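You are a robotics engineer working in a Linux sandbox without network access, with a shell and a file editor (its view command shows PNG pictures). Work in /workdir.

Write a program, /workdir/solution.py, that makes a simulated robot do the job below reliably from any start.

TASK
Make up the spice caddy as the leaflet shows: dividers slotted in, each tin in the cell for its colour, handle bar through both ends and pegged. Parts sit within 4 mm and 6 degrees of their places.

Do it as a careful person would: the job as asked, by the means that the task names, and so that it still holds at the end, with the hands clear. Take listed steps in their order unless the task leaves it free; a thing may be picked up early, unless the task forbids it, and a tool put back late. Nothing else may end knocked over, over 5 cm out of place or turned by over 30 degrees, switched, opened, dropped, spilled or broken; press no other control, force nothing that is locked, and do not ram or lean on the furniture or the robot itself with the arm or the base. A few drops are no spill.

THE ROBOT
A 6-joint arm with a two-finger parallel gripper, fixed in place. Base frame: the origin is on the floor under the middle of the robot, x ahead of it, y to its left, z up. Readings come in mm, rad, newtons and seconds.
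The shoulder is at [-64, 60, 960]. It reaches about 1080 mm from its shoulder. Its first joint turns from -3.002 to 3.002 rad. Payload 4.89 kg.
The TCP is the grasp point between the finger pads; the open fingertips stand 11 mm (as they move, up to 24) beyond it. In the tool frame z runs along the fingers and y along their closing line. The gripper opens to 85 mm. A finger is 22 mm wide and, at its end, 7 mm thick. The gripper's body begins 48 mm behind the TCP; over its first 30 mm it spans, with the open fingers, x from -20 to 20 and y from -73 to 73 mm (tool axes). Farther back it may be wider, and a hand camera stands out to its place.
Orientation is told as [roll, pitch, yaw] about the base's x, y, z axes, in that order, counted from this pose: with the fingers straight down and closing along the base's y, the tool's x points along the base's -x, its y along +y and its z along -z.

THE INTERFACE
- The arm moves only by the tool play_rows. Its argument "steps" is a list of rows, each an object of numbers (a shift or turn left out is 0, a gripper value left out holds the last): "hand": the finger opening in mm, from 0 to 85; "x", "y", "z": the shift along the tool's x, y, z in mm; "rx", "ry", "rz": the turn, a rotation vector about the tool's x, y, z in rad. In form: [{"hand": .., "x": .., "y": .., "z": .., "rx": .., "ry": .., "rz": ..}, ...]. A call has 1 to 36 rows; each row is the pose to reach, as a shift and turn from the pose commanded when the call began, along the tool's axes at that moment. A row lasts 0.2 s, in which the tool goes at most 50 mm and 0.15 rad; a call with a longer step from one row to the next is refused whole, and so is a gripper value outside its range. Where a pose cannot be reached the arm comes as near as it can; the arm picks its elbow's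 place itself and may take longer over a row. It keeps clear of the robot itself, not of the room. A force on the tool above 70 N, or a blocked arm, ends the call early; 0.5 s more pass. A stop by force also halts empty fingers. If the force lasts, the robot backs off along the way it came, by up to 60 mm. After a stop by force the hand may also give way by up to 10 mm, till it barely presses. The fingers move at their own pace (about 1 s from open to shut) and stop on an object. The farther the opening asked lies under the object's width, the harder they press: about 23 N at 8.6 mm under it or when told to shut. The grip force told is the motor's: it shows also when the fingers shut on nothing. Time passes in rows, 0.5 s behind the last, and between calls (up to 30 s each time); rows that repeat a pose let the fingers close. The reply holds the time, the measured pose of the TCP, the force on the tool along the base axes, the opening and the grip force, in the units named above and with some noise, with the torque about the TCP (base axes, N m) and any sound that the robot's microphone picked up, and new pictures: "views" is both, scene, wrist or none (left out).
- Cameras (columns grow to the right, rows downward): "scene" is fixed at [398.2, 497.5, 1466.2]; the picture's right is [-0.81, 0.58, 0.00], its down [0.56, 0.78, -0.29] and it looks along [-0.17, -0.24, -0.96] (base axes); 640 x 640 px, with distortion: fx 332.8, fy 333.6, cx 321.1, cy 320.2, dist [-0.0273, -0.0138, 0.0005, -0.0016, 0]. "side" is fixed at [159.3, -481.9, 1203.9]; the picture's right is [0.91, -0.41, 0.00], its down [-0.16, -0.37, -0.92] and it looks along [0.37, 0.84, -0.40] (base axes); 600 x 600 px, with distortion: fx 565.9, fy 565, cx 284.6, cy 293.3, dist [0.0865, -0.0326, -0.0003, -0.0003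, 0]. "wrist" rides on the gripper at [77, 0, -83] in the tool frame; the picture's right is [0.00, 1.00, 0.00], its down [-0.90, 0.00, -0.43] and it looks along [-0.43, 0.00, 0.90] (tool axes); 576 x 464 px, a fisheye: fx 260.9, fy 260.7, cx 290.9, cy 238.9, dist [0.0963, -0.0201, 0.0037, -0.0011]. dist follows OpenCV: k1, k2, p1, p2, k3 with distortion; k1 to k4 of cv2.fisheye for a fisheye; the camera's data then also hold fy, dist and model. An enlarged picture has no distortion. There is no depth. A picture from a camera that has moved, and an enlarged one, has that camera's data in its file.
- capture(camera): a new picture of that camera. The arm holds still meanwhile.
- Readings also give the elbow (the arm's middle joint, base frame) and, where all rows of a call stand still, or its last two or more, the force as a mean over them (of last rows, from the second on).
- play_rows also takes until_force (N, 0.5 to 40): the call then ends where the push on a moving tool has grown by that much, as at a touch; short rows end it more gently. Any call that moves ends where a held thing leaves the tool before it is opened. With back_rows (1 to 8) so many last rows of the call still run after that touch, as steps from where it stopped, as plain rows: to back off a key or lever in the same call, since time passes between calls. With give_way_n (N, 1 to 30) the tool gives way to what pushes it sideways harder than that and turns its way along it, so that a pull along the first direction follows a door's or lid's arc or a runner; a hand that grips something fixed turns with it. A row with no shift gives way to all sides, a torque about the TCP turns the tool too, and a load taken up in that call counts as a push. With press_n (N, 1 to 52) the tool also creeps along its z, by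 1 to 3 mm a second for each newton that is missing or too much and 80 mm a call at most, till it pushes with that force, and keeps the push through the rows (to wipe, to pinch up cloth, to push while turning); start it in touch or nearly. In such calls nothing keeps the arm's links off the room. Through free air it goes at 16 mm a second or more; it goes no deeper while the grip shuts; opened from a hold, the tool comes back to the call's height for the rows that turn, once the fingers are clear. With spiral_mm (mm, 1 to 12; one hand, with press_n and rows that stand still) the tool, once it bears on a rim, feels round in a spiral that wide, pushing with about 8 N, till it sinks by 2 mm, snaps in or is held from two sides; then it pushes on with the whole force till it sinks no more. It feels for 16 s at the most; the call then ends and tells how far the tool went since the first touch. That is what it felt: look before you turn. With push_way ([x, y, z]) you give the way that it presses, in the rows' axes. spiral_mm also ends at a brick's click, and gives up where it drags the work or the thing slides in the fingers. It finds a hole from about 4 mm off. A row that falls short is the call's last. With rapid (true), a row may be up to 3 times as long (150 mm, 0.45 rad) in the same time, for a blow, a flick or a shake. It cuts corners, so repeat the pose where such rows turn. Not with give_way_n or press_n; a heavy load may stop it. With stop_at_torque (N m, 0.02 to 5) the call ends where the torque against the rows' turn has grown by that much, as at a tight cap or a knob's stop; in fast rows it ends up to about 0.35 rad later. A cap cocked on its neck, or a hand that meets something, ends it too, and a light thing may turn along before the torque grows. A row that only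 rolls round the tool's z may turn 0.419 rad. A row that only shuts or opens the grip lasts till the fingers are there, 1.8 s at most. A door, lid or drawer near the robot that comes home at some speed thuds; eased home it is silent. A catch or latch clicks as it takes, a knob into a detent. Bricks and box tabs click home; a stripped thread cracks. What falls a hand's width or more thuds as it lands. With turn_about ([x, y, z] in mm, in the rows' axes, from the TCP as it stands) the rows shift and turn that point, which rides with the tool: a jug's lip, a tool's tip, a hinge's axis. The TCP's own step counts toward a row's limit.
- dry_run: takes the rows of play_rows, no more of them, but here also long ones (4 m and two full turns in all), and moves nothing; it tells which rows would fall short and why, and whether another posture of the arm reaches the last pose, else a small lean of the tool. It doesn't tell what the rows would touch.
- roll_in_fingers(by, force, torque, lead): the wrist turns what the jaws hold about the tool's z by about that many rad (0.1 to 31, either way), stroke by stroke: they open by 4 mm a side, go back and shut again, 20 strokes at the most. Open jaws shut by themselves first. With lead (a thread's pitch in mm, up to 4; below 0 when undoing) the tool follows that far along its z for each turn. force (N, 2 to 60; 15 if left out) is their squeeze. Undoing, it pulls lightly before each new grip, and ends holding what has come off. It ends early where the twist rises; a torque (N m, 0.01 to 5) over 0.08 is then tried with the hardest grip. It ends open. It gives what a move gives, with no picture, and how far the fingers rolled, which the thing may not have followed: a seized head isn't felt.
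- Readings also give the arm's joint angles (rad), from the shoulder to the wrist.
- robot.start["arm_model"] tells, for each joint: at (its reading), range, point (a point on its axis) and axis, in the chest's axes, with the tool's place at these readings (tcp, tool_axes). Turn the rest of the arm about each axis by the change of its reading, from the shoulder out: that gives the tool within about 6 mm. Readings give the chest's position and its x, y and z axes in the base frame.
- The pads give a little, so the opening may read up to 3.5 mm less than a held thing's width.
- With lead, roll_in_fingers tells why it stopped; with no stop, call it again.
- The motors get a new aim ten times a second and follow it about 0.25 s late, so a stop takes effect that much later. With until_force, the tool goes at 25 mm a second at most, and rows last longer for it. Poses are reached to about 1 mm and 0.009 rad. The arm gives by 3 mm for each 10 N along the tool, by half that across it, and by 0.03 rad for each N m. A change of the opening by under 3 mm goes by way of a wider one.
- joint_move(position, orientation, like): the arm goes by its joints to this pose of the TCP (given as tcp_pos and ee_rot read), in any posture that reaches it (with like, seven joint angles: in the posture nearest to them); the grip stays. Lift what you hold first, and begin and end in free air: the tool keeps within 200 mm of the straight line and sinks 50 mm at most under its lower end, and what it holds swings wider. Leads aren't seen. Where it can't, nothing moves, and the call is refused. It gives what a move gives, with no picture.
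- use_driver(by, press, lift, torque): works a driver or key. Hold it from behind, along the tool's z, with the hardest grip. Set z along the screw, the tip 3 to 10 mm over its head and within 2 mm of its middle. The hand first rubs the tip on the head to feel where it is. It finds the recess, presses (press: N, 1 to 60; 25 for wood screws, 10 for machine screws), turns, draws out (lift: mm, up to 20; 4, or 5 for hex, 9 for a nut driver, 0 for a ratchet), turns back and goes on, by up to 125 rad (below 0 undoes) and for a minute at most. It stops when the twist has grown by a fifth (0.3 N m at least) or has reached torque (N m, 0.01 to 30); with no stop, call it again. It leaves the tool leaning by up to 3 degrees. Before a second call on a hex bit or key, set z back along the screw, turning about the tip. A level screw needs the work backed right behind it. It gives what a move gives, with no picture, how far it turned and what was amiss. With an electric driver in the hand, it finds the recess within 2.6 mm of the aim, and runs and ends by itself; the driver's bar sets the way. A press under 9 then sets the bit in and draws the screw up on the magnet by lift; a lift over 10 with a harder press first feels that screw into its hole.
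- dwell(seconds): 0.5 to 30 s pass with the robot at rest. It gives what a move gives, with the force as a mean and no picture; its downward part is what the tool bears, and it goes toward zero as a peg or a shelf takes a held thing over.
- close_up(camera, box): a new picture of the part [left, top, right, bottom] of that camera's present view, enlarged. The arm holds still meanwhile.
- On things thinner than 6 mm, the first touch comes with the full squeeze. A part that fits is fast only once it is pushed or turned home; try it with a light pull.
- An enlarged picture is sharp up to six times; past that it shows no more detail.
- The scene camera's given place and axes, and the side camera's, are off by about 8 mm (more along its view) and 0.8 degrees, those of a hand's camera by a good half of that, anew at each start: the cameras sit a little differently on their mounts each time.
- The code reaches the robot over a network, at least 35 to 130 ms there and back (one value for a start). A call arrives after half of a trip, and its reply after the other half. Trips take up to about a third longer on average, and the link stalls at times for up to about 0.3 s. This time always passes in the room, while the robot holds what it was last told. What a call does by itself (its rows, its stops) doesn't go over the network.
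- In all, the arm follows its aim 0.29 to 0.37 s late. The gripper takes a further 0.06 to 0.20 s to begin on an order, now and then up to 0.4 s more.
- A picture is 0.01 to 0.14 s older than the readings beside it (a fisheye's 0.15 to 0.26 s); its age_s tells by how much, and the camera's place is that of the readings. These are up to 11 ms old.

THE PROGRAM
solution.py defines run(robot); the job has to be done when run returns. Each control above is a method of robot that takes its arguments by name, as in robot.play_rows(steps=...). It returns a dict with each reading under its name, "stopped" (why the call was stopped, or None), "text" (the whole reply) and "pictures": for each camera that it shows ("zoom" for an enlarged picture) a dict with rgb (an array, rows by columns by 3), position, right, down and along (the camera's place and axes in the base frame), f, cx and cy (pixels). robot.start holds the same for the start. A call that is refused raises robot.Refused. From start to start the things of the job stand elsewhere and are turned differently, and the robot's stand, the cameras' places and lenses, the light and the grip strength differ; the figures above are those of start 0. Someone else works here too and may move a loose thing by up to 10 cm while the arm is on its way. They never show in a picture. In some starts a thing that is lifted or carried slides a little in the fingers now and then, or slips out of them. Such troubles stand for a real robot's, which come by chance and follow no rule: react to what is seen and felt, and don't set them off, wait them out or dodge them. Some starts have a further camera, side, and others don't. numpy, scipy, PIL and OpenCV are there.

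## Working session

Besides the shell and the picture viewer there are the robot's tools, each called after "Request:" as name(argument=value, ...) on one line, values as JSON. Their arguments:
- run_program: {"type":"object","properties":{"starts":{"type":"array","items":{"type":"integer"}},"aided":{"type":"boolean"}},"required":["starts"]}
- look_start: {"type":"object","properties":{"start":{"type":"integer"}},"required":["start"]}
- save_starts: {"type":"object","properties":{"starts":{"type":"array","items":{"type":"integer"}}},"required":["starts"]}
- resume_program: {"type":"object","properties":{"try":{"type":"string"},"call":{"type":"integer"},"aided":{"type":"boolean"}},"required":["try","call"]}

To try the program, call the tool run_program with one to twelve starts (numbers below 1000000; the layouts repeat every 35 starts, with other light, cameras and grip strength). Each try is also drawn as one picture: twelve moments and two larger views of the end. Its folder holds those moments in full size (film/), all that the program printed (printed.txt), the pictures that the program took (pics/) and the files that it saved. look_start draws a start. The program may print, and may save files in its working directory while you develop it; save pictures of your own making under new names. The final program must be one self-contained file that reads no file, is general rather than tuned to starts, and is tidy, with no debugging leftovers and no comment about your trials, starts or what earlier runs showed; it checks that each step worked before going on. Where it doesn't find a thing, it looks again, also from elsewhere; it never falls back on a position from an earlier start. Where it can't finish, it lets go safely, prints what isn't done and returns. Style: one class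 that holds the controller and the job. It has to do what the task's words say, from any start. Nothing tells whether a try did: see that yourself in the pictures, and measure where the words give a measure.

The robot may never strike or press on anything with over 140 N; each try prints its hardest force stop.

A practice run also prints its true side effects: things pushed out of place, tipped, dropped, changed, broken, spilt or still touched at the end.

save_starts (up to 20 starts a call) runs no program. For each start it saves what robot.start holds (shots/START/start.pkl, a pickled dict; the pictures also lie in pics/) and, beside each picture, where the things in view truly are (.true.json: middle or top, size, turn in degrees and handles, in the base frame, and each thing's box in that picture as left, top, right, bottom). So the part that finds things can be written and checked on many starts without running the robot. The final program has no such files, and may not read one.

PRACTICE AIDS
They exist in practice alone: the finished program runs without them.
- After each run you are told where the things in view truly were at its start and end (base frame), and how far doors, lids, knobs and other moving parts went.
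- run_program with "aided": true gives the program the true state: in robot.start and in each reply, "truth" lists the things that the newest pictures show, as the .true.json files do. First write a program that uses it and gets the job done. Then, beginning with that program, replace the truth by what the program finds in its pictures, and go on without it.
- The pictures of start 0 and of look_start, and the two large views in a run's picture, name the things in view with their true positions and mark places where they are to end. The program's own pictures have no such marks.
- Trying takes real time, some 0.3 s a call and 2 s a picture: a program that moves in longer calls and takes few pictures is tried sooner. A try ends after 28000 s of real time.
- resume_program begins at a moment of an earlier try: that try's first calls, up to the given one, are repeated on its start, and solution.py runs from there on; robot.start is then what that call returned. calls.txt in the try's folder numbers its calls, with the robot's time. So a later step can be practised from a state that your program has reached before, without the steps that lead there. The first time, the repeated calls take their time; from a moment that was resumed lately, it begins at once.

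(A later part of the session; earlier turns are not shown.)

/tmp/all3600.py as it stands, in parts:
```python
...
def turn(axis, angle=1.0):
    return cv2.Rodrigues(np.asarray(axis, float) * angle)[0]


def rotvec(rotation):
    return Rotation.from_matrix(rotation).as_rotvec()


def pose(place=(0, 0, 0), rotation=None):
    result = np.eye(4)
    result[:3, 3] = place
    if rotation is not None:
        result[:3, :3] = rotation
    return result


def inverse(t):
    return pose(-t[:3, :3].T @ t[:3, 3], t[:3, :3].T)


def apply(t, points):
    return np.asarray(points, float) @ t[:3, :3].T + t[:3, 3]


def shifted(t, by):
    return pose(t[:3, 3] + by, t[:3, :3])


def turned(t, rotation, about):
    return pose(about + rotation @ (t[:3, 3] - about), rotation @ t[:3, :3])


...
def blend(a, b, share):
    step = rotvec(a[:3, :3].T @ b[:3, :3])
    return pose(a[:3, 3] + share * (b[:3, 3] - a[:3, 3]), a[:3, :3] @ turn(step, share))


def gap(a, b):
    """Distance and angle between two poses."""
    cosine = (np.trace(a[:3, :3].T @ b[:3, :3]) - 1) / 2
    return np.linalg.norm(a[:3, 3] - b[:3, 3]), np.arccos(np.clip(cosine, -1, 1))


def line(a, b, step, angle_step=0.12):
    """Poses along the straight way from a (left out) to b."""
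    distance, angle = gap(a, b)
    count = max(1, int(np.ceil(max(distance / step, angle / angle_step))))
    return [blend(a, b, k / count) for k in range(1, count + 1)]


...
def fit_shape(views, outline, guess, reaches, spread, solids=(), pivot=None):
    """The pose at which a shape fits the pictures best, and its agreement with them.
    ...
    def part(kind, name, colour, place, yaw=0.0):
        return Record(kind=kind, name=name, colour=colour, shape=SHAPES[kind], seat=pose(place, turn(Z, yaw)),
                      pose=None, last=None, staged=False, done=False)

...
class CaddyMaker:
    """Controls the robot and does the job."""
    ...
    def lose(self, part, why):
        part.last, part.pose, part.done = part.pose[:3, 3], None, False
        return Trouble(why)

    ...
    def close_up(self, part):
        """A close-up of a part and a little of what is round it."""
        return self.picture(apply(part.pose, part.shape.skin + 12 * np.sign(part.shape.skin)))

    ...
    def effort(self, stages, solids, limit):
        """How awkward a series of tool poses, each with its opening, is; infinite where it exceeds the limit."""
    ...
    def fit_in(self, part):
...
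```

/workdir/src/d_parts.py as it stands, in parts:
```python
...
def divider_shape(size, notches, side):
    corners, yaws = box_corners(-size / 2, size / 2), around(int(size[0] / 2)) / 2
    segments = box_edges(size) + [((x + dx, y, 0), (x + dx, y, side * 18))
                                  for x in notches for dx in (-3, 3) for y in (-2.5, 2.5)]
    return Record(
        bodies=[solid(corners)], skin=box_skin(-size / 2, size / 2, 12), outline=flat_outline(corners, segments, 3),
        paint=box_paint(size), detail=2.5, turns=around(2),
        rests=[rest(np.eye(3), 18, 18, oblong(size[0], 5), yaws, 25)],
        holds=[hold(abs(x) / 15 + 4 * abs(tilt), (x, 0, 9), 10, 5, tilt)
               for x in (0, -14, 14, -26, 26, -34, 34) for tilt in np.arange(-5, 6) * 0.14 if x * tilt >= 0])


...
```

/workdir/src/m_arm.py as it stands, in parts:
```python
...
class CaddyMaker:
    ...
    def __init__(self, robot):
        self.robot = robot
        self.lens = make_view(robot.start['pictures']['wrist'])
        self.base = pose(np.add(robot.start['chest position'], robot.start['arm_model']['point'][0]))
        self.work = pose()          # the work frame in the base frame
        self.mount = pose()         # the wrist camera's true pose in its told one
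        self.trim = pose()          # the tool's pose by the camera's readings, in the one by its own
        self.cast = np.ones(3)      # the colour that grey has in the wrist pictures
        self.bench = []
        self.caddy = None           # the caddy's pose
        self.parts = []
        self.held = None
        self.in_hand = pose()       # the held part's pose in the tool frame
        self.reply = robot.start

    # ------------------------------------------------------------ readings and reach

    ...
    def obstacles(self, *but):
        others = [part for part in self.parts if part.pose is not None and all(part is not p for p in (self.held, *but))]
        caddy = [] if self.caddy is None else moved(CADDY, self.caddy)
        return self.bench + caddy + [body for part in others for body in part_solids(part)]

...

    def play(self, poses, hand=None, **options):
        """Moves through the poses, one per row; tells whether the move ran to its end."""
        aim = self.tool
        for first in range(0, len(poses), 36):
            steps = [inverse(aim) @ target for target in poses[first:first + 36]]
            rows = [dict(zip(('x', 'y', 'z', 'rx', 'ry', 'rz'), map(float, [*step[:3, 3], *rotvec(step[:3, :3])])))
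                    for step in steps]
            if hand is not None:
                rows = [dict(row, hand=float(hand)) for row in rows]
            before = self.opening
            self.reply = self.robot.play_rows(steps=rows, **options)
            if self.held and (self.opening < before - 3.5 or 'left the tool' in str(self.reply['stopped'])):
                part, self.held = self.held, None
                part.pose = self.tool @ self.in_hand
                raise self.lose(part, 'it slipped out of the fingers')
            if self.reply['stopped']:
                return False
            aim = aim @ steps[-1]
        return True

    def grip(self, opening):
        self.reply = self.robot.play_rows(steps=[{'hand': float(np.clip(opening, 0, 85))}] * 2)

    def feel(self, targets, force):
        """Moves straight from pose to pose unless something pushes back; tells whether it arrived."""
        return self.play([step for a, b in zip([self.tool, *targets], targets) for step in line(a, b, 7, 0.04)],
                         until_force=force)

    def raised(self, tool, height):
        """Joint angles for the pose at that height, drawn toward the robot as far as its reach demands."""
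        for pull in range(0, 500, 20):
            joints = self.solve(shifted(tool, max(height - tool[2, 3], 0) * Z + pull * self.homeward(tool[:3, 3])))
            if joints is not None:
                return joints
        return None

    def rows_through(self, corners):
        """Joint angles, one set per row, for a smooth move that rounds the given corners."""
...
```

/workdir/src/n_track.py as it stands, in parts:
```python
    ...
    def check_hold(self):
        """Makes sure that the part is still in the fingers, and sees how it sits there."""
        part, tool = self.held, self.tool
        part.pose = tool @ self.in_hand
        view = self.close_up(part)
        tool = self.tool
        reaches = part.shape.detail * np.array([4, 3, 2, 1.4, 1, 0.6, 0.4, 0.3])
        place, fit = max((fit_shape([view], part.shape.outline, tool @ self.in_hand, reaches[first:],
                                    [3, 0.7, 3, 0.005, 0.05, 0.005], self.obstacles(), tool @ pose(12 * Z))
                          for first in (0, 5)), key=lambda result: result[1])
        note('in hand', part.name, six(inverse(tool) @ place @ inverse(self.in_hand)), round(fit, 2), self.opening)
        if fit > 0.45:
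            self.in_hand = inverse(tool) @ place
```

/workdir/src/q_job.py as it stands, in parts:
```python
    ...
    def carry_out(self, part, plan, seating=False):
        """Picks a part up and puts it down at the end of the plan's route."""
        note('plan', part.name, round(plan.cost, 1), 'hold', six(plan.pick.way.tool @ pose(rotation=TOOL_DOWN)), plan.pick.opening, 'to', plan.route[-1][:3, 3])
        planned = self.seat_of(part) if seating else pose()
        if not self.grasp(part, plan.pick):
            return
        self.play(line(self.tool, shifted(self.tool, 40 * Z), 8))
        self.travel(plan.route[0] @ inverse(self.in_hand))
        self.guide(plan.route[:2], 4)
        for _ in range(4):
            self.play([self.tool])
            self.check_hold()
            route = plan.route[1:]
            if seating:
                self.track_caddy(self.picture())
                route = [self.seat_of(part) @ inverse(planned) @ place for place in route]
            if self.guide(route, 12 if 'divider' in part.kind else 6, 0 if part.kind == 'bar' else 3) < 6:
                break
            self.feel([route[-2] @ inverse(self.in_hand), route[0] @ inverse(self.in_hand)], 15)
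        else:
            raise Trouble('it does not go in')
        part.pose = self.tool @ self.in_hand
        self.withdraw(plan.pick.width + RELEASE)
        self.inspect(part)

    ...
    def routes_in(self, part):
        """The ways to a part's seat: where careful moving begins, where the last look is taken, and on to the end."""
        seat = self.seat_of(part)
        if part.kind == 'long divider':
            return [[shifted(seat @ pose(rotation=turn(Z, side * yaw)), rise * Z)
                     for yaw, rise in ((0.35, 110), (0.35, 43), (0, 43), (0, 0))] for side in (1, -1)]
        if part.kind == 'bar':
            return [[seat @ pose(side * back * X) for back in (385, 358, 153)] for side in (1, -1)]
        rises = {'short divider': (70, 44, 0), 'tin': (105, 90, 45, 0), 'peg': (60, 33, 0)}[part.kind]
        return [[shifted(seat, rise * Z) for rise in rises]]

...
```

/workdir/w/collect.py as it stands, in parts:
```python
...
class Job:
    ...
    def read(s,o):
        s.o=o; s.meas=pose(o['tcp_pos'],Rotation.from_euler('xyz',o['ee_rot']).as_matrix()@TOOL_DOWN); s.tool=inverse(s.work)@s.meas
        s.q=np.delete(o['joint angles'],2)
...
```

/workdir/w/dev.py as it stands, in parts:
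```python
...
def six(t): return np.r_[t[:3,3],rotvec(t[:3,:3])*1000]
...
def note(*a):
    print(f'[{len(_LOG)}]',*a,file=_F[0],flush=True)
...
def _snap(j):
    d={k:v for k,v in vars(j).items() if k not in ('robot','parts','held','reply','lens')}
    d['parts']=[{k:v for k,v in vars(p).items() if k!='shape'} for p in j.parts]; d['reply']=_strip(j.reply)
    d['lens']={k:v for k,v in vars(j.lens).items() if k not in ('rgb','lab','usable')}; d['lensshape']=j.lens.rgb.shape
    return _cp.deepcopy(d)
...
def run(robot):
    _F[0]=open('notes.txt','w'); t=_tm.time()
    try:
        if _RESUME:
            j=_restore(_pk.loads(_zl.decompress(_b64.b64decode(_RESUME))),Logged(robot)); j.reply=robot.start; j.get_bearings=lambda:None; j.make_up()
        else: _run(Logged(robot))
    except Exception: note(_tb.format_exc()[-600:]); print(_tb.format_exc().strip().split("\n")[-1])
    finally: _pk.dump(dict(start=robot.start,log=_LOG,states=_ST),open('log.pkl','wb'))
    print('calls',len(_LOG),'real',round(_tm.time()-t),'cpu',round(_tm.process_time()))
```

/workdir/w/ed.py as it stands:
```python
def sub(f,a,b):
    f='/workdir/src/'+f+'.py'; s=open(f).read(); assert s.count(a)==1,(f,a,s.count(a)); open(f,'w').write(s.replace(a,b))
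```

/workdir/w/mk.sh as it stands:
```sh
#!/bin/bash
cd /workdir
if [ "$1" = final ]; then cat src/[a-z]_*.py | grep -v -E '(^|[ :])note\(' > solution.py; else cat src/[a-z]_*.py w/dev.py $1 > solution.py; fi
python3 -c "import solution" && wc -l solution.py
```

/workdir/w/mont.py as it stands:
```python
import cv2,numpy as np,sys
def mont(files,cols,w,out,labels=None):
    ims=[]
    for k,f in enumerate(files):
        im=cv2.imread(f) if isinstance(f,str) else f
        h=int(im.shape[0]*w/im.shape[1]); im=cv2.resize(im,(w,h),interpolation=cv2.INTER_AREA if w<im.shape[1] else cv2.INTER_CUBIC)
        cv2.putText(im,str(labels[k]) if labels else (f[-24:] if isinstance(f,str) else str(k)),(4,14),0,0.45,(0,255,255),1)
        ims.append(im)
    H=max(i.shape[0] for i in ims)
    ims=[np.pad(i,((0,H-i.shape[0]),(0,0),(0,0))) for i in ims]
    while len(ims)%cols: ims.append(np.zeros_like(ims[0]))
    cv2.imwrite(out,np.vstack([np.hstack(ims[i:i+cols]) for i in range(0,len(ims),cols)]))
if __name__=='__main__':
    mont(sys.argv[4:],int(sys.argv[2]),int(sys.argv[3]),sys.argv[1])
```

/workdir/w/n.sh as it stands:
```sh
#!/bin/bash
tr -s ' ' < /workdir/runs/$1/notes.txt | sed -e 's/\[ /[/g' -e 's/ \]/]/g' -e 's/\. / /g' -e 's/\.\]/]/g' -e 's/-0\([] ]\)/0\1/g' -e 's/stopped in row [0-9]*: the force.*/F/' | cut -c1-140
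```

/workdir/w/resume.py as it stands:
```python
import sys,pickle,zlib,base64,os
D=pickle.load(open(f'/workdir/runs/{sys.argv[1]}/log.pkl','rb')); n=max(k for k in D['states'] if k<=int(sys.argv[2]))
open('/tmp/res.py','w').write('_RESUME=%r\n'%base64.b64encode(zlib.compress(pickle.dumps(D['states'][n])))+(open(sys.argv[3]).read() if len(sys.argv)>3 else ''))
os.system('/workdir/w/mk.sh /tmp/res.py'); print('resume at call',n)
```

```bash
cd /workdir/w && python3 - <<'EOF'
from ed import sub
s=open('/workdir/src/m_arm.py').read()
a=s.index("    def play(self"); b=s.index("    def raised(self")
s=s[:a]+'''    def play(self, poses, hand=None, **options):
        """Moves through the poses, one per row; tells whether the move ran to its end."""
        for first in range(0, len(poses), 36):
            targets = [self.work @ target @ inverse(self.trim) for target in poses[first:first + 36]]
            steps = [inverse(self.aim) @ target for target in targets]
            rows = [dict(zip(('x', 'y', 'z', 'rx', 'ry', 'rz'), map(float, [*step[:3, 3], *rotvec(step[:3, :3])])))
                    for step in steps]
            if hand is not None:
                rows = [dict(row, hand=float(hand)) for row in rows]
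            before, self.reply = self.opening, self.robot.play_rows(steps=rows, **options)
            stop = str(self.reply['stopped'] or '')
            if not stop:
                self.aim = blend(targets[-1], self.reading, 0.2 * (np.linalg.norm(self.force) < 2.5))
            elif "row's line" in stop:
                passed = [step for a, b in zip([self.aim, *targets], targets) for step in line(a, b, 0.2, 0.002)]
                self.aim = min(passed, key=lambda step: np.hypot(*np.multiply(gap(step, self.reading), (1, 60))))
            else:
                self.aim = self.reading
            if self.held and (self.opening < before - 3.5 or 'left the tool' in stop):
                part, self.held = self.held, None
                part.pose = self.tool @ self.in_hand
                raise self.lose(part, 'it slipped out of the fingers')
            if stop:
                return False
        return True

    def grip(self, opening):
        self.reply = self.robot.play_rows(steps=[{'hand': float(np.clip(opening, 0, 85))}] * 2)
        if self.reply['stopped']:
            self.aim = self.reading

    def feel(self, targets, force):
        """Moves straight from pose to pose unless something pushes back; tells whether it arrived."""
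        corners = [inverse(self.work) @ self.aim @ self.trim, *targets]
        return self.play([step for a, b in zip(corners, targets) for step in line(a, b, 7, 0.04)], until_force=force)

'''+s[b:]
s=s.replace("""        self.reply = robot.start
""","""        self.reply = robot.start
        self.aim = self.reading     # the commanded pose, in the base frame
""")
open('/workdir/src/m_arm.py','w').write(s)
sub('q_job',"""        rises = {'short divider': (70, 44, 0), 'tin': (105, 90, 45, 0), 'peg': (60, 33, 0)}[part.kind]
""","""        if part.kind == 'short divider':
            return [[shifted(turned(seat, turn(seat[:3, 1], dip), apply(seat, -18 * Z)), seat[:3, :3] @ [x, 0, rise])
                     for x, rise, dip in ((0, 70, 0), (-2, 46, 0.07), (-2, 35, 0.07), (1, 35, 0.07), (1, 34.5, 0.07),
                                          (1.3, 30, 0), (0, 26, 0), (0, 0, 0))]]
        rises = (105, 90, 45, 0) if part.kind == 'tin' else (60, 33, 0)
""")
sub('q_job',"""            self.play([self.tool])
""","")
sub('n_track',"""        place, fit = max((fit_shape([view], part.shape.outline, tool @ self.in_hand, reaches[first:],
                                    [3, 0.7, 3, 0.005, 0.05, 0.005], self.obstacles(), tool @ pose(12 * Z))
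                          for first in (0, 5)), key=lambda result: result[1])
        note('in hand', part.name, six(inverse(tool) @ place @ inverse(self.in_hand)), round(fit, 2), self.opening)
""","""        unmoved, *slid = (fit_shape([view], part.shape.outline, tool @ self.in_hand, reaches[first:],
                                    [slide, 0.5, slide, 0.002, slide / 60, 0.003], self.obstacles(), tool @ pose(12 * Z))
                          for first, slide in ((5, 0.15), (3, 2), (0, 5)))
        place, fit = max([unmoved] + [result for result in slid if result[1] > unmoved[1] + 0.05],
                         key=lambda result: result[1])
        note('in hand', part.name, six(inverse(tool) @ place @ inverse(self.in_hand)), round(unmoved[1], 2), round(fit, 2), self.opening)
""")
sub('n_track',"""        part.pose = tool @ self.in_hand
        view = self.close_up(part)""","""        part.pose = tool @ self.in_hand
        view = self.close_up(part)""")
sub('d_parts',"""                                  for x in notches for dx in (-3, 3) for y in (-2.5, 2.5)]
""","""                                  for x in notches for dx in (-3, 3) for y in (-2.5, 2.5)]
    segments += [((x, y - 0.3, 18), (x, y + 0.3, 18)) for x in (-size[0] / 2, size[0] / 2) for y in (-0.6, 0, 0.6)]
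""")
EOF
sed -i 's/j.reply=robot.start; j.get_bearings/j.reply=robot.start; j.aim=j.aim if gap(j.aim,j.reading)[0]<2 else j.reading; j.get_bearings/' dev.py
./mk.sh
```

```text
1396 solution.py
```

Request:
run_program(starts=[6])

```text
start 6: the program ran to its end; ended at 721 s after 311 calls; force stops 0; side effects: sc bar is still touched; picture: runs/014_start6/film.png
truly, at the start (base frame, mm): short divider middle [480.0, 602.0, 768.0], turned 0.0 degrees; short divider middle [480.0, 648.0, 768.0], turned 0.0 degrees; short divider middle [480.0, 158.0, 768.0], turned 0.0 degrees; short divider middle [480.0, 112.0, 768.0], turned 0.0 degrees; long divider middle [490.0, 380.0, 768.0], turned -90.0 degrees; black spice tin middle [368.0, 413.0, 780.0], turned 56.0 degrees; green spice tin middle [771.0, 60.0, 780.0], turned -70.0 degrees; pink spice tin middle [815.0, 642.0, 761.0], turned -88.0 degrees; white spice tin middle [692.0, 59.0, 790.0], turned -159.0 degrees; blue spice tin middle [685.0, 178.0, 790.0], turned 20.0 degrees; red spice tin middle [378.0, 233.0, 780.0], turned -55.0 degrees; yellow spice tin middle [605.0, 794.0, 780.0], turned -53.0 degrees; purple spice tin middle [554.0, -26.0, 780.0], turned -50.0 degrees; orange spice tin middle [416.0, 806.0, 762.0], turned 5.0 degrees; teal spice tin middle [618.0, 644.0, 790.0], turned 39.0 degrees; handle bar middle [438.0, 380.0, 768.0], turned -90.0 degrees
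truly, at the end (base frame, mm): short divider middle [611.0, 443.0, 786.0], turned 0.0 degrees; short divider middle [611.0, 501.0, 786.0], turned 0.0 degrees; short divider middle [611.0, 385.0, 786.0], turned 0.0 degrees; short divider middle [611.0, 328.0, 786.0], turned 0.0 degrees; long divider middle [611.0, 414.0, 786.0], turned -90.0 degrees; black spice tin middle [642.0, 529.0, 808.0], turned 110.0 degrees; green spice tin middle [641.0, 473.0, 808.0], turned -15.0 degrees; pink spice tin middle [642.0, 413.0, 808.0], turned 30.0 degrees; white spice tin middle [642.0, 357.0, 808.0], turned -99.0 degrees; blue spice tin middle [642.0, 298.0, 808.0], turned 158.0 degrees; red spice tin middle [581.0, 530.0, 808.0], turned -13.0 degrees; yellow spice tin middle [582.0, 473.0, 808.0], turned -53.0 degrees; purple spice tin middle [581.0, 414.0, 808.0], turned -80.0 degrees; orange spice tin middle [582.0, 357.0, 808.0], turned -111.0 degrees; teal spice tin middle [581.0, 298.0, 808.0], turned -63.0 degrees; handle bar middle [611.0, 20.0, 890.0], turned -90.0 degrees
handle bar: it does not go in
<run_path>.Trouble: it does not go in
calls 311 real 668 cpu 43
```

```bash
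cd /workdir; w/n.sh 014_start6 | grep -E 'TROUBLE|seated' | head -70;  w/n.sh 014_start6 | grep '^\[' | tail -32
```

```text
[64] seated? short divider 1 [-0.2 0.4 0] [0.2 -0.2]
[77] seated? short divider 2 [-0.4 -0.3 0] [-0.3 -0.5]
[90] seated? short divider 3 [0.2 -0.2 0.8] [-0.6 -0.1]
[103] seated? short divider 4 [-0.5 0.2 0.8] [-0.6 0.2]
[116] seated? long divider [-0.3 0.2 0.5] [-0.1 0]
[129] seated? black tin [1 -0.8 0.2] [0.1 -0.1]
[142] seated? green tin [-0.7 0 0.8] [-0.1 -0.1]
[169] seated? pink tin [-0.4 -1.7 1.2] [-0.7 -1]
[182] seated? white tin [0.3 0.1 1] [-0.1 -0.1]
[195] seated? blue tin [1 -1.1 0.7] [-0.2 0.1]
[208] seated? red tin [-0.3 -0.3 1] [0 -0.2]
[222] seated? yellow tin [0.4 0.2 0.9] [-0.1 -0.3]
[235] seated? purple tin [-0.6 0.7 1.1] [-0.2 0.1]
[260] seated? orange tin [0.3 -0.9 0.9] [-0.3 -0.2]
[273] seated? teal tin [0.1 0.5 0.9] [-0.2 0.2]
[311] TROUBLE handle bar it does not go in
[275] measure handle bar [-0.5 0.5 -0.1] [0.1 0 0.4] 0.95
[277] grasp handle bar [0.1 0.7 -0.2 1 -4.4 -6] 15.9 [0.5 0 1.5]
[280] guide [0.2 -1 -0.4 0.7 1.6 2.4] [0.4 0.8 -0.9] True
[281] in hand handle bar [0 0.1 0 0 0.1 0.4] 0.84 0.84 15.9
[282] caddy [-0.1 -0.4 0.2 0 0 -1.3] 0.0
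[283] guide [-40.2 -0.2 -0.2 1.1 0.8 2.1] [-0.1 -0.4 -0.1] False
[284] guide [-37.8 -0.1 -0.1 1.1 0.8 2.1] [0.2 -0.1 -1] False
[285] guide [-34.2 -0.1 -0.2 1.1 0.8 2.1] [0.4 -0.1 -1.5] False
[286] guide [-33.2 -0.4 0 1.1 0.8 2.1] [1.2 0 -0.4] False
[288] in hand handle bar [0 0 0 0 0.1 0.4] 0.84 0.84 15.9
[289] caddy [-0.1 -0.4 0.2 0 0 -1.3] 0.0
[290] guide [-32.1 -0.7 -0.9 1.1 -0.7 1.3] [-0.1 0 -0.6] False
[291] guide [-28.8 -0.6 -1 1.1 1.3 1.3] [0.4 0 -0.9] False
[292] guide [-26.8 -0.3 -0.3 1.1 1.3 1.3] [-0.1 -0.4 -1.3] False
[293] guide [-26.5 -0.4 -0.4 1.1 1.3 1.3] [-0.6 -1.7 -0.4] False
[295] in hand handle bar [0 0.1 0 0 0.1 1.4] 0.84 0.84 15.9
[296] caddy [-0.1 -0.4 0.2 0 0 -1.3] 0.0
[297] guide [-25.7 -0.5 0.3 1.2 1.2 -0.1] [0.4 -0.6 0] False
[298] guide [-23.2 -0.6 0.1 1.2 1.2 -0.1] [0 0.3 -0.9] False
[299] guide [-21.1 -0.2 0.3 -0.8 -0.8 -0.1] [1.3 0.6 -1.3] False
[300] guide [-18.1 -0.7 0.1 1.2 1.2 -0.1] [0.6 -0.4 -1.1] False
[301] guide [-17.3 -0.4 0.1 1.2 1.2 -0.1] [-0.6 0.2 -1] False
[303] in hand handle bar [0 -0.1 0 0 0 0.5] 0.84 0.84 15.9
[304] caddy [-0.1 -0.4 0.2 0 0 -1.3] 0.0
[305] guide [-16.5 -0.7 0.3 0.8 1.2 -0.2] [0 -0.9 -0.4] False
[306] guide [-14.3 -0.5 0.2 0.8 1.2 -0.2] [0.2 0.1 -0.3] False
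[307] guide [-11.9 -0.7 0.4 0.8 1.2 1.8] [0.2 0.4 -0.3] False
[308] guide [-9.7 -0.4 0.2 -1.2 -0.8 -0.2] [0.4 0.6 0.1] False
[309] guide [-6.6 -0.4 0.4 0.8 -0.8 1.8] [0.5 0.1 -1] False
[310] guide [-6.6 -0.5 0.5 0.8 -0.8 1.8] [0.7 -0.8 0.7] False
[311] TROUBLE handle bar it does not go in
[311] py", line 1353, in make_up
```

```bash
cd /workdir/w && python3 - <<'EOF'
from ed import sub
sub('p_plan',"""            cost = self.effort(stages + [(tool, way.width) for tool in tools[1:]], solids, best.cost)
""","""            carried = ((tool, way.width) for a, b in zip(tools, tools[1:]) for tool in line(a, b, 25, 0.2))
            cost = self.effort(itertools.chain(stages, carried), solids, best.cost)
""")
sub('q_job',"""        while True:
            arrived""","""        for _ in range(3):
            arrived""")
sub('q_job',"""                return short
            tools = [tool for tool in tools if (tool - self.tool)[:3, 3] @ direction > -1]
""","""                break
            tools = [tool for tool in tools if (tool - self.tool)[:3, 3] @ direction > -1]
        return short
""")
sub('q_job',"""            self.fit_in(part)
""","""            if not part.done:
                self.fit_in(part)
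""")
EOF
python3 resume.py 014_start6 273
```

```text
1400 solution.py
resume at call 273
```

Request:
resume_program(try="014_start6", call=273)

```text
start 6: the program crashed; ended at 723 s after 47 calls; force stops 0; side effects: none; picture: runs/015_start6/film.png
truly, at the start (base frame, mm): short divider middle [480.0, 602.0, 768.0], turned 0.0 degrees; short divider middle [480.0, 648.0, 768.0], turned 0.0 degrees; short divider middle [480.0, 158.0, 768.0], turned 0.0 degrees; short divider middle [480.0, 112.0, 768.0], turned 0.0 degrees; long divider middle [490.0, 380.0, 768.0], turned -90.0 degrees; black spice tin middle [368.0, 413.0, 780.0], turned 56.0 degrees; green spice tin middle [771.0, 60.0, 780.0], turned -70.0 degrees; pink spice tin middle [815.0, 642.0, 761.0], turned -88.0 degrees; white spice tin middle [692.0, 59.0, 790.0], turned -159.0 degrees; blue spice tin middle [685.0, 178.0, 790.0], turned 20.0 degrees; red spice tin middle [378.0, 233.0, 780.0], turned -55.0 degrees; yellow spice tin middle [605.0, 794.0, 780.0], turned -53.0 degrees; purple spice tin middle [554.0, -26.0, 780.0], turned -50.0 degrees; orange spice tin middle [416.0, 806.0, 762.0], turned 5.0 degrees; teal spice tin middle [618.0, 644.0, 790.0], turned 39.0 degrees; handle bar middle [438.0, 380.0, 768.0], turned -90.0 degrees
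truly, at the end (base frame, mm): short divider middle [610.0, 410.0, 786.0], turned 0.0 degrees; short divider middle [610.0, 468.0, 786.0], turned 0.0 degrees; short divider middle [609.0, 351.0, 786.0], turned 0.0 degrees; short divider middle [609.0, 293.0, 786.0], turned 0.0 degrees; long divider middle [610.0, 380.0, 786.0], turned -90.0 degrees; black spice tin middle [641.0, 495.0, 808.0], turned 110.0 degrees; green spice tin middle [640.0, 439.0, 808.0], turned -15.0 degrees; pink spice tin middle [641.0, 380.0, 808.0], turned 30.0 degrees; white spice tin middle [641.0, 323.0, 808.0], turned -99.0 degrees; blue spice tin middle [641.0, 264.0, 808.0], turned 158.0 degrees; red spice tin middle [580.0, 497.0, 808.0], turned -13.0 degrees; yellow spice tin middle [581.0, 439.0, 808.0], turned -53.0 degrees; purple spice tin middle [580.0, 381.0, 808.0], turned -80.0 degrees; orange spice tin middle [580.0, 322.0, 808.0], turned -111.0 degrees; teal spice tin middle [580.0, 264.0, 808.0], turned -63.0 degrees; handle bar middle [611.0, 380.0, 889.0], turned -90.0 degrees
Traceback (most recent call last):
  File "solution.py", line 1398, in run
    finally: _pk.dump(dict(start=robot.start,log=_LOG,states=_ST),open('log.pkl','wb'))
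             ~~~~~~~~^^^^^^^^^^^^^^^^^^^^^^^^^^^^^^^^^^^^^^^^^^^^^^^^^^^^^^^^^^^^^^^^^^
AttributeError: Can't get local object 'run.<locals>.<lambda>'
```

```bash
cd /workdir; w/n.sh $(ls -t runs | head -1) | grep '^\[' | head -60
```

```text
[0] plan handle bar 1.4 hold [-24 0 18.8 0 0 0] 32 to [-0.3 -153.4 140.2]
[2] measure handle bar [-0.3 0.3 -0.1] [0.2 0 0.7] 0.95
[4] grasp handle bar [0.1 -0.1 -0.2 0.3 2.1 2.7] 16.0 [0.1 -0.3 -0.9]
[7] guide [0.3 -0.5 0.1 1.3 -2.8 5.2] [0.1 0.8 -0.6] True
[8] in hand handle bar [0 0.2 0 0 -0.2 0.2] 0.84 0.84 16.0
[9] caddy [-0.1 -0.4 0.2 0 0 -1.3] 0.0
[10] guide [-0.1 -0.8 -0.5 0.7 -2.6 2.7] [0.6 -0.4 -0.8] True
[13] measure handle bar [0 0 -0.2] [1.2 -0.3 -0.5] 0.93
[13] draw -153.15018862891415 0.0744331804512141
[15] measure handle bar [-0.2 -0.3 0] [0.2 0 -0.1] 0.89
[17] grasp handle bar [0.1 0.1 0 -0.8 2 -1.2] 15.9 [-0.5 -0.4 0.1]
[18] guide [-1.2 -0.7 -0.2 1.2 -2.1 3.4] [-0.5 -0.4 2.7] True
[21] measure handle bar [-0.3 0.5 0.1] [-0.5 -0.2 -2.3] 0.88
[21] seated? handle bar [-0.7 -0.5 -0.1] [-0.1 -0.1]
[21] plan right peg 5.8 hold [-4 0 19.3 0 0 0] 30 to [0.3 -171.5 156.2]
[23] measure right peg [-0.2 0.1 0.1] [-0.2 0.7 1.8] 0.8
[25] grasp right peg [1 -0.2 1 2.4 -2.4 -1.6] 14.0 [-0.1 -0.6 -0.3]
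[28] guide [-0.8 -0.4 -0.3 2 2.1 -2.2] [-0.8 0.1 -0.3] True
[29] in hand right peg [0 0 0 0 0.4 0] 0.75 0.75 14.0
[30] caddy [0.1 0.8 -0.2 0 0 -2.6] 0.91
[31] guide [-0.1 -0.4 -0.4 -3.1 -3.5 -3.2] [-0.3 0.2 1.3] False
[34] measure right peg [0 -0.7 0.3] [2.5 3.6 0] 0.85
[34] seated? right peg [1.1 -1.5 -0.1] [0 -0.3]
[34] plan left peg 6.2 hold [4 0 19.3 0 0 0] 30 to [0.8 170.7 155.8]
[36] measure left peg [-0.3 -0.1 0.1] [-0.2 0.6 -0.1] 0.83
[38] grasp left peg [-1.1 -1.3 0.2 -0.4 0 3.8] 13.7 [0.2 0.2 0.4]
[41] guide [0 -0.1 0.4 -3.9 3.2 -1.2] [0.5 0.1 0.2] True
[42] in hand left peg [-0.7 -0.2 -1.3 0.2 15.9 0] 0.64 0.77 13.7
[43] caddy [-0.4 0.5 -0.1 0 0 -0.4] 0.92
[44] guide [-0.1 -0.3 0 -4.5 -1.8 -3.5] [-0.5 0.7 0.7] False
[47] measure left peg [-0.2 0 0.6] [-2.9 2.1 0] 0.8
[47] seated? left peg [0.4 -0.8 0.7] [-0.1 0.1]
```

```bash
cd /workdir/w; sed -i "s/('robot','parts','held','reply','lens')/('robot','parts','held','reply','lens','get_bearings')/" dev.py; python3 mont.py m.png 3 420 $(ls ../runs/015_start6/pics/*.png | tail -3)
```

```text
(no output)
```

View /workdir/w/m.png

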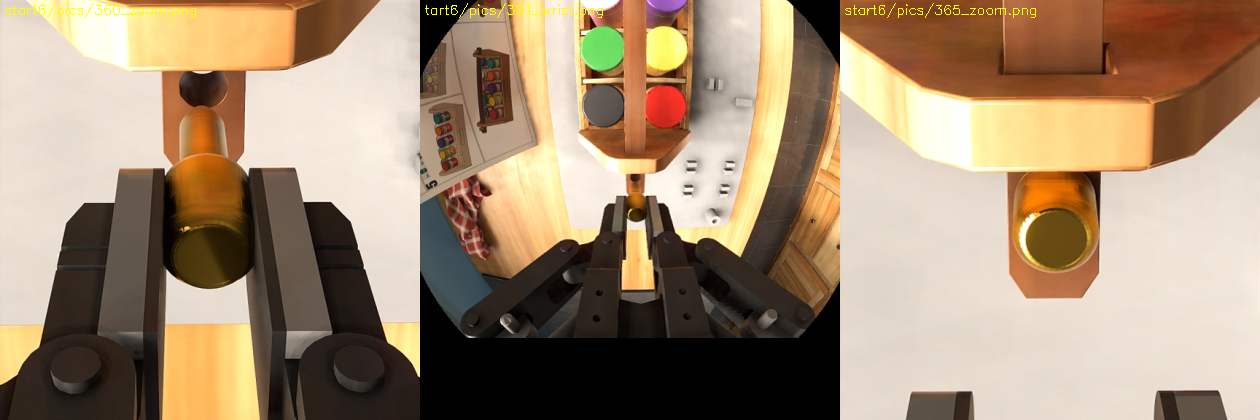

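```bash
cd /workdir/w; cat > x2.py <<'EOF'
_fi=CaddyMaker.fit_in
def _fit_in(self,part):
    try: _fi(self,part)
    except Trouble:
        if self.held: raise
CaddyMaker.fit_in=_fit_in
EOF
./mk.sh w/x2.py
```

```text
1405 solution.py
```

Request:
run_program(starts=[2,7,35,38,43,44,45])

```text
start 2: the program ran to its end; ended at 751 s after 343 calls; force stops 0; side effects: none; picture: runs/016_start2/film.png
truly, at the start (base frame, mm): short divider middle [530.0, 552.0, 768.0], turned 0.0 degrees; short divider middle [530.0, 598.0, 768.0], turned 0.0 degrees; short divider middle [530.0, 108.0, 768.0], turned 0.0 degrees; short divider middle [530.0, 62.0, 768.0], turned 0.0 degrees; long divider middle [540.0, 330.0, 768.0], turned -90.0 degrees; black spice tin middle [615.0, 662.0, 790.0], turned -107.0 degrees; green spice tin middle [824.0, 9.0, 780.0], turned -150.0 degrees; pink spice tin middle [753.0, 679.0, 790.0], turned 88.0 degrees; white spice tin middle [726.0, -53.0, 780.0], turned 140.0 degrees; blue spice tin middle [840.0, 51.0, 761.0], turned 71.0 degrees; red spice tin middle [578.0, -23.0, 790.0], turned 11.0 degrees; yellow spice tin middle [407.0, 489.0, 780.0], turned -55.0 degrees; purple spice tin middle [644.0, -74.0, 780.0], turned 17.0 degrees; orange spice tin middle [482.0, 739.0, 780.0], turned -165.0 degrees; teal spice tin middle [835.0, 583.0, 780.0], turned -16.0 degrees; handle bar middle [488.0, 330.0, 768.0], turned -90.0 degrees
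truly, at the end (base frame, mm): short divider middle [660.0, 302.0, 786.0], turned 0.0 degrees; short divider middle [661.0, 359.0, 786.0], turned 0.0 degrees; short divider middle [530.0, 129.0, 760.0], turned 0.0 degrees; short divider middle [660.0, 243.0, 786.0], turned 0.0 degrees; long divider middle [661.0, 331.0, 786.0], turned -90.0 degrees; black spice tin middle [690.0, 447.0, 808.0], turned 139.0 degrees; green spice tin middle [691.0, 388.0, 808.0], turned -98.0 degrees; pink spice tin middle [690.0, 330.0, 808.0], turned 100.0 degrees; white spice tin middle [690.0, 272.0, 808.0], turned -154.0 degrees; blue spice tin middle [690.0, 214.0, 808.0], turned -80.0 degrees; red spice tin middle [630.0, 447.0, 808.0], turned 89.0 degrees; yellow spice tin middle [630.0, 389.0, 808.0], turned -50.0 degrees; purple spice tin middle [630.0, 330.0, 808.0], turned -13.0 degrees; orange spice tin middle [630.0, 272.0, 808.0], turned 94.0 degrees; teal spice tin middle [631.0, 213.0, 808.0], turned -115.0 degrees; handle bar middle [660.0, 331.0, 889.0], turned -90.0 degrees
short divider 2: it slipped out of the fingers
short divider 2: it slipped out of the fingers
short divider 2: a move was stopped: stopped in row 1: the held thing left the tool; the commanded pose is now the measured one
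short divider 3: it slipped out of the fingers
short divider 4: no way to take it was found
calls 343 real 736 cpu 58

start 7: the program ran to its end; ended at 758 s after 368 calls; force stops 0; side effects: none; picture: runs/016_start7/film.png
truly, at the start (base frame, mm): short divider middle [430.0, 652.0, 768.0], turned 0.0 degrees; short divider middle [430.0, 698.0, 768.0], turned 0.0 degrees; short divider middle [430.0, 208.0, 768.0], turned 0.0 degrees; short divider middle [430.0, 162.0, 768.0], turned 0.0 degrees; long divider middle [440.0, 430.0, 768.0], turned -90.0 degrees; black spice tin middle [405.0, 824.0, 780.0], turned -18.0 degrees; green spice tin middle [578.0, 165.0, 790.0], turned 126.0 degrees; pink spice tin middle [320.0, 554.0, 780.0], turned 100.0 degrees; white spice tin middle [315.0, 166.0, 780.0], turned 118.0 degrees; blue spice tin middle [665.0, 227.0, 790.0], turned 19.0 degrees; red spice tin middle [683.0, 129.0, 790.0], turned 157.0 degrees; yellow spice tin middle [486.0, 831.0, 780.0], turned 21.0 degrees; purple spice tin middle [446.0, 26.0, 780.0], turned 122.0 degrees; orange spice tin middle [332.0, 483.0, 780.0], turned -6.0 degrees; teal spice tin middle [625.0, 718.0, 790.0], turned 99.0 degrees; handle bar middle [388.0, 430.0, 768.0], turned -90.0 degrees
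truly, at the end (base frame, mm): short divider middle [560.0, 343.0, 786.0], turned 0.0 degrees; short divider middle [560.0, 518.0, 786.0], turned 0.0 degrees; short divider middle [560.0, 401.0, 786.0], turned 0.0 degrees; short divider middle [560.0, 459.0, 786.0], turned 0.0 degrees; long divider middle [560.0, 431.0, 786.0], turned -90.0 degrees; black spice tin middle [590.0, 546.0, 808.0], turned 0.0 degrees; green spice tin middle [590.0, 488.0, 808.0], turned 172.0 degrees; pink spice tin middle [591.0, 429.0, 808.0], turned 94.0 degrees; white spice tin middle [590.0, 372.0, 808.0], turned 166.0 degrees; blue spice tin middle [590.0, 313.0, 808.0], turned 158.0 degrees; red spice tin middle [531.0, 547.0, 808.0], turned -143.0 degrees; yellow spice tin middle [532.0, 489.0, 808.0], turned 10.0 degrees; purple spice tin middle [530.0, 429.0, 808.0], turned -154.0 degrees; orange spice tin middle [531.0, 372.0, 808.0], turned -6.0 degrees; teal spice tin middle [529.0, 314.0, 808.0], turned -4.0 degrees; handle bar middle [560.0, 432.0, 889.0], turned -90.0 degrees
long divider: it slipped out of the fingers
long divider: a move was stopped: stopped in row 1: the held thing left the tool; the commanded pose is now the measured one
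green tin: it slipped out of the fingers
green tin: a move was stopped: stopped in row 1: the held thing left the tool; the commanded pose is now the measured one
green tin: the fingers did not close on it
green tin: it slipped out of the fingers
blue tin: it slipped out of the fingers
left peg: it slipped out of the fingers
left peg: no way to take it was found
calls 368 real 759 cpu 64

start 35: the program ran to its end; ended at 654 s after 313 calls; force stops 0; side effects: none; picture: runs/016_start35/film.png
truly, at the start (base frame, mm): short divider middle [430.0, 602.0, 768.0], turned 0.0 degrees; short divider middle [430.0, 648.0, 768.0], turned 0.0 degrees; short divider middle [430.0, 158.0, 768.0], turned 0.0 degrees; short divider middle [430.0, 112.0, 768.0], turned 0.0 degrees; long divider middle [440.0, 380.0, 768.0], turned -90.0 degrees; black spice tin middle [623.0, 768.0, 780.0], turned 168.0 degrees; green spice tin middle [386.0, -46.0, 761.0], turned 6.0 degrees; pink spice tin middle [647.0, 583.0, 790.0], turned 30.0 degrees; white spice tin middle [670.0, -7.0, 780.0], turned 172.0 degrees; blue spice tin middle [639.0, 150.0, 790.0], turned -97.0 degrees; red spice tin middle [455.0, -11.0, 780.0], turned 133.0 degrees; yellow spice tin middle [741.0, 682.0, 780.0], turned -48.0 degrees; purple spice tin middle [715.0, 97.0, 780.0], turned 94.0 degrees; orange spice tin middle [334.0, 722.0, 780.0], turned -105.0 degrees; teal spice tin middle [673.0, 433.0, 790.0], turned -88.0 degrees; handle bar middle [340.0, 369.0, 748.0], turned 87.0 degrees
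truly, at the end (base frame, mm): short divider middle [561.0, 408.0, 786.0], turned 0.0 degrees; short divider middle [560.0, 467.0, 786.0], turned -180.0 degrees; short divider middle [560.0, 351.0, 786.0], turned 0.0 degrees; short divider middle [560.0, 293.0, 786.0], turned 0.0 degrees; long divider middle [561.0, 380.0, 786.0], turned -90.0 degrees; black spice tin middle [590.0, 495.0, 808.0], turned -155.0 degrees; green spice tin middle [591.0, 438.0, 808.0], turned -154.0 degrees; pink spice tin middle [590.0, 380.0, 808.0], turned 65.0 degrees; white spice tin middle [591.0, 322.0, 808.0], turned -128.0 degrees; blue spice tin middle [590.0, 264.0, 808.0], turned -25.0 degrees; red spice tin middle [530.0, 496.0, 808.0], turned -143.0 degrees; yellow spice tin middle [531.0, 438.0, 808.0], turned -42.0 degrees; purple spice tin middle [531.0, 379.0, 808.0], turned 148.0 degrees; orange spice tin middle [530.0, 322.0, 808.0], turned -118.0 degrees; teal spice tin middle [530.0, 264.0, 808.0], turned -173.0 degrees; handle bar middle [340.0, 369.0, 748.0], turned 87.0 degrees
handle bar: no way to take it was found
right peg: it is not where it was put
Refused: row 1 steps farther than a row can; nothing moved
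calls 312 real 683 cpu 56

start 38: the program ran to its end; ended at 553 s after 285 calls; force stops 0; side effects: sc tin white is still touched; picture: runs/016_start38/film.png
truly, at the start (base frame, mm): short divider middle [530.0, 652.0, 768.0], turned 0.0 degrees; short divider middle [530.0, 698.0, 768.0], turned 0.0 degrees; short divider middle [530.0, 208.0, 768.0], turned 0.0 degrees; short divider middle [530.0, 162.0, 768.0], turned 0.0 degrees; long divider middle [540.0, 430.0, 768.0], turned -90.0 degrees; black spice tin middle [772.0, 739.0, 790.0], turned 69.0 degrees; green spice tin middle [639.0, 101.0, 790.0], turned 2.0 degrees; pink spice tin middle [691.0, 835.0, 780.0], turned 69.0 degrees; white spice tin middle [557.0, 103.0, 790.0], turned -18.0 degrees; blue spice tin middle [770.0, 1.0, 761.0], turned -176.0 degrees; red spice tin middle [693.0, 163.0, 790.0], turned -168.0 degrees; yellow spice tin middle [686.0, 641.0, 790.0], turned 102.0 degrees; purple spice tin middle [576.0, 35.0, 780.0], turned 162.0 degrees; orange spice tin middle [437.0, 752.0, 780.0], turned 119.0 degrees; teal spice tin middle [615.0, 823.0, 780.0], turned -159.0 degrees; handle bar middle [488.0, 430.0, 768.0], turned -90.0 degrees
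truly, at the end (base frame, mm): short divider middle [662.0, 464.0, 786.0], turned -4.0 degrees; short divider middle [667.0, 521.0, 786.0], turned -4.0 degrees; short divider middle [657.0, 405.0, 786.0], turned -5.0 degrees; short divider middle [653.0, 347.0, 786.0], turned -4.0 degrees; long divider middle [659.0, 434.0, 786.0], turned -94.0 degrees; black spice tin middle [698.0, 548.0, 808.0], turned 110.0 degrees; green spice tin middle [695.0, 489.0, 808.0], turned 52.0 degrees; pink spice tin middle [695.0, 430.0, 808.0], turned 127.0 degrees; white spice tin middle [694.0, 372.0, 898.0], turned 40.0 degrees; blue spice tin middle [770.0, 1.0, 761.0], turned -176.0 degrees; red spice tin middle [693.0, 163.0, 790.0], turned -168.0 degrees; yellow spice tin middle [686.0, 641.0, 790.0], turned 102.0 degrees; purple spice tin middle [576.0, 35.0, 780.0], turned 162.0 degrees; orange spice tin middle [437.0, 752.0, 780.0], turned 119.0 degrees; teal spice tin middle [615.0, 823.0, 780.0], turned -159.0 degrees; handle bar middle [488.0, 430.0, 768.0], turned -90.0 degrees
white tin: it does not go in
<run_path>.Trouble: it does not go in
calls 285 real 626 cpu 42

start 43: the program ran to its end; ended at 623 s after 294 calls; force stops 0; side effects: none; picture: runs/016_start43/film.png
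truly, at the start (base frame, mm): short divider middle [630.0, 52.0, 768.0], turned 0.0 degrees; short divider middle [630.0, 98.0, 768.0], turned 0.0 degrees; short divider middle [630.0, -392.0, 768.0], turned 0.0 degrees; short divider middle [630.0, -438.0, 768.0], turned 0.0 degrees; long divider middle [640.0, -170.0, 768.0], turned -90.0 degrees; black spice tin middle [927.0, 81.0, 780.0], turned -103.0 degrees; green spice tin middle [777.0, -513.0, 790.0], turned -66.0 degrees; pink spice tin middle [840.0, 48.0, 790.0], turned -85.0 degrees; white spice tin middle [516.0, -490.0, 780.0], turned -14.0 degrees; blue spice tin middle [944.0, -445.0, 780.0], turned 8.0 degrees; red spice tin middle [830.0, -420.0, 790.0], turned -98.0 degrees; yellow spice tin middle [514.0, 96.0, 780.0], turned 174.0 degrees; purple spice tin middle [615.0, -559.0, 780.0], turned 157.0 degrees; orange spice tin middle [750.0, 225.0, 780.0], turned -95.0 degrees; teal spice tin middle [697.0, 156.0, 790.0], turned 67.0 degrees; handle bar middle [588.0, -170.0, 768.0], turned -90.0 degrees
truly, at the end (base frame, mm): short divider middle [760.0, -142.0, 786.0], turned 0.0 degrees; short divider middle [760.0, -83.0, 786.0], turned 0.0 degrees; short divider middle [760.0, -200.0, 786.0], turned 0.0 degrees; short divider middle [761.0, -258.0, 786.0], turned 0.0 degrees; long divider middle [761.0, -171.0, 786.0], turned -90.0 degrees; black spice tin middle [790.0, -55.0, 808.0], turned -169.0 degrees; green spice tin middle [789.0, -112.0, 808.0], turned -72.0 degrees; pink spice tin middle [791.0, -171.0, 808.0], turned -133.0 degrees; white spice tin middle [791.0, -229.0, 808.0], turned -1.0 degrees; blue spice tin middle [790.0, -288.0, 808.0], turned -33.0 degrees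; red spice tin middle [730.0, -54.0, 808.0], turned -1.0 degrees; yellow spice tin middle [731.0, -113.0, 808.0], turned -132.0 degrees; purple spice tin middle [731.0, -169.0, 808.0], turned 163.0 degrees; orange spice tin middle [730.0, -228.0, 808.0], turned -149.0 degrees; teal spice tin middle [729.0, -287.0, 808.0], turned 7.0 degrees; handle bar middle [760.0, -173.0, 889.0], turned -90.0 degrees
calls 294 real 646 cpu 48

start 44: the program ran to its end; ended at 696 s after 319 calls; force stops 0; side effects: none; picture: runs/016_start44/film.png
truly, at the start (base frame, mm): short divider middle [580.0, 552.0, 768.0], turned 0.0 degrees; short divider middle [580.0, 598.0, 768.0], turned 0.0 degrees; short divider middle [580.0, 108.0, 768.0], turned 0.0 degrees; short divider middle [580.0, 62.0, 768.0], turned 0.0 degrees; long divider middle [590.0, 330.0, 768.0], turned -90.0 degrees; black spice tin middle [868.0, 660.0, 780.0], turned -17.0 degrees; green spice tin middle [879.0, -5.0, 780.0], turned -32.0 degrees; pink spice tin middle [468.0, 753.0, 762.0], turned 32.0 degrees; white spice tin middle [717.0, 42.0, 790.0], turned 46.0 degrees; blue spice tin middle [760.0, 121.0, 790.0], turned 38.0 degrees; red spice tin middle [478.0, -27.0, 780.0], turned -25.0 degrees; yellow spice tin middle [745.0, 548.0, 790.0], turned -168.0 degrees; purple spice tin middle [792.0, -8.0, 790.0], turned -89.0 degrees; orange spice tin middle [468.0, 626.0, 780.0], turned 24.0 degrees; teal spice tin middle [731.0, 732.0, 780.0], turned -122.0 degrees; handle bar middle [538.0, 330.0, 768.0], turned -90.0 degrees
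truly, at the end (base frame, mm): short divider middle [710.0, 359.0, 786.0], turned 0.0 degrees; short divider middle [710.0, 417.0, 786.0], turned 0.0 degrees; short divider middle [710.0, 301.0, 786.0], turned 0.0 degrees; short divider middle [710.0, 243.0, 786.0], turned 0.0 degrees; long divider middle [709.0, 331.0, 786.0], turned -90.0 degrees; black spice tin middle [740.0, 447.0, 808.0], turned 18.0 degrees; green spice tin middle [740.0, 388.0, 808.0], turned 29.0 degrees; pink spice tin middle [738.0, 332.0, 808.0], turned 59.0 degrees; white spice tin middle [741.0, 272.0, 808.0], turned 106.0 degrees; blue spice tin middle [741.0, 213.0, 808.0], turned 38.0 degrees; red spice tin middle [680.0, 446.0, 808.0], turned 60.0 degrees; yellow spice tin middle [681.0, 389.0, 808.0], turned 138.0 degrees; purple spice tin middle [681.0, 330.0, 808.0], turned -126.0 degrees; orange spice tin middle [682.0, 272.0, 808.0], turned 25.0 degrees; teal spice tin middle [680.0, 213.0, 808.0], turned 142.0 degrees; handle bar middle [710.0, 331.0, 889.0], turned 90.0 degrees
calls 319 real 694 cpu 54

start 45: the program ran to its end; ended at 684 s after 319 calls; force stops 0; side effects: none; picture: runs/016_start45/film.png
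truly, at the start (base frame, mm): short divider middle [430.0, 552.0, 768.0], turned 0.0 degrees; short divider middle [430.0, 598.0, 768.0], turned 0.0 degrees; short divider middle [430.0, 108.0, 768.0], turned 0.0 degrees; short divider middle [430.0, 62.0, 768.0], turned 0.0 degrees; long divider middle [440.0, 330.0, 768.0], turned -90.0 degrees; black spice tin middle [331.0, 703.0, 780.0], turned -175.0 degrees; green spice tin middle [503.0, -77.0, 780.0], turned -103.0 degrees; pink spice tin middle [567.0, 736.0, 780.0], turned -128.0 degrees; white spice tin middle [655.0, -90.0, 761.0], turned 0.0 degrees; blue spice tin middle [431.0, -26.0, 790.0], turned 95.0 degrees; red spice tin middle [638.0, 89.0, 790.0], turned -103.0 degrees; yellow spice tin middle [324.0, 517.0, 780.0], turned 96.0 degrees; purple spice tin middle [345.0, -60.0, 780.0], turned 130.0 degrees; orange spice tin middle [623.0, 624.0, 790.0], turned -95.0 degrees; teal spice tin middle [766.0, 683.0, 762.0], turned 85.0 degrees; handle bar middle [388.0, 330.0, 768.0], turned -90.0 degrees
truly, at the end (base frame, mm): short divider middle [560.0, 359.0, 786.0], turned 0.0 degrees; short divider middle [560.0, 417.0, 786.0], turned 0.0 degrees; short divider middle [560.0, 300.0, 786.0], turned 0.0 degrees; short divider middle [560.0, 242.0, 786.0], turned 0.0 degrees; long divider middle [560.0, 330.0, 786.0], turned -90.0 degrees; black spice tin middle [591.0, 447.0, 808.0], turned -145.0 degrees; green spice tin middle [591.0, 388.0, 808.0], turned -25.0 degrees; pink spice tin middle [591.0, 329.0, 808.0], turned -121.0 degrees; white spice tin middle [590.0, 271.0, 808.0], turned 45.0 degrees; blue spice tin middle [591.0, 213.0, 808.0], turned -169.0 degrees; red spice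 tin middle [531.0, 447.0, 808.0], turned -38.0 degrees; yellow spice tin middle [532.0, 388.0, 808.0], turned 96.0 degrees; purple spice tin middle [530.0, 329.0, 808.0], turned -140.0 degrees; orange spice tin middle [530.0, 272.0, 808.0], turned -83.0 degrees; teal spice tin middle [530.0, 214.0, 808.0], turned -141.0 degrees; handle bar middle [561.0, 332.0, 889.0], turned -90.0 degrees
calls 319 real 707 cpu 52
```

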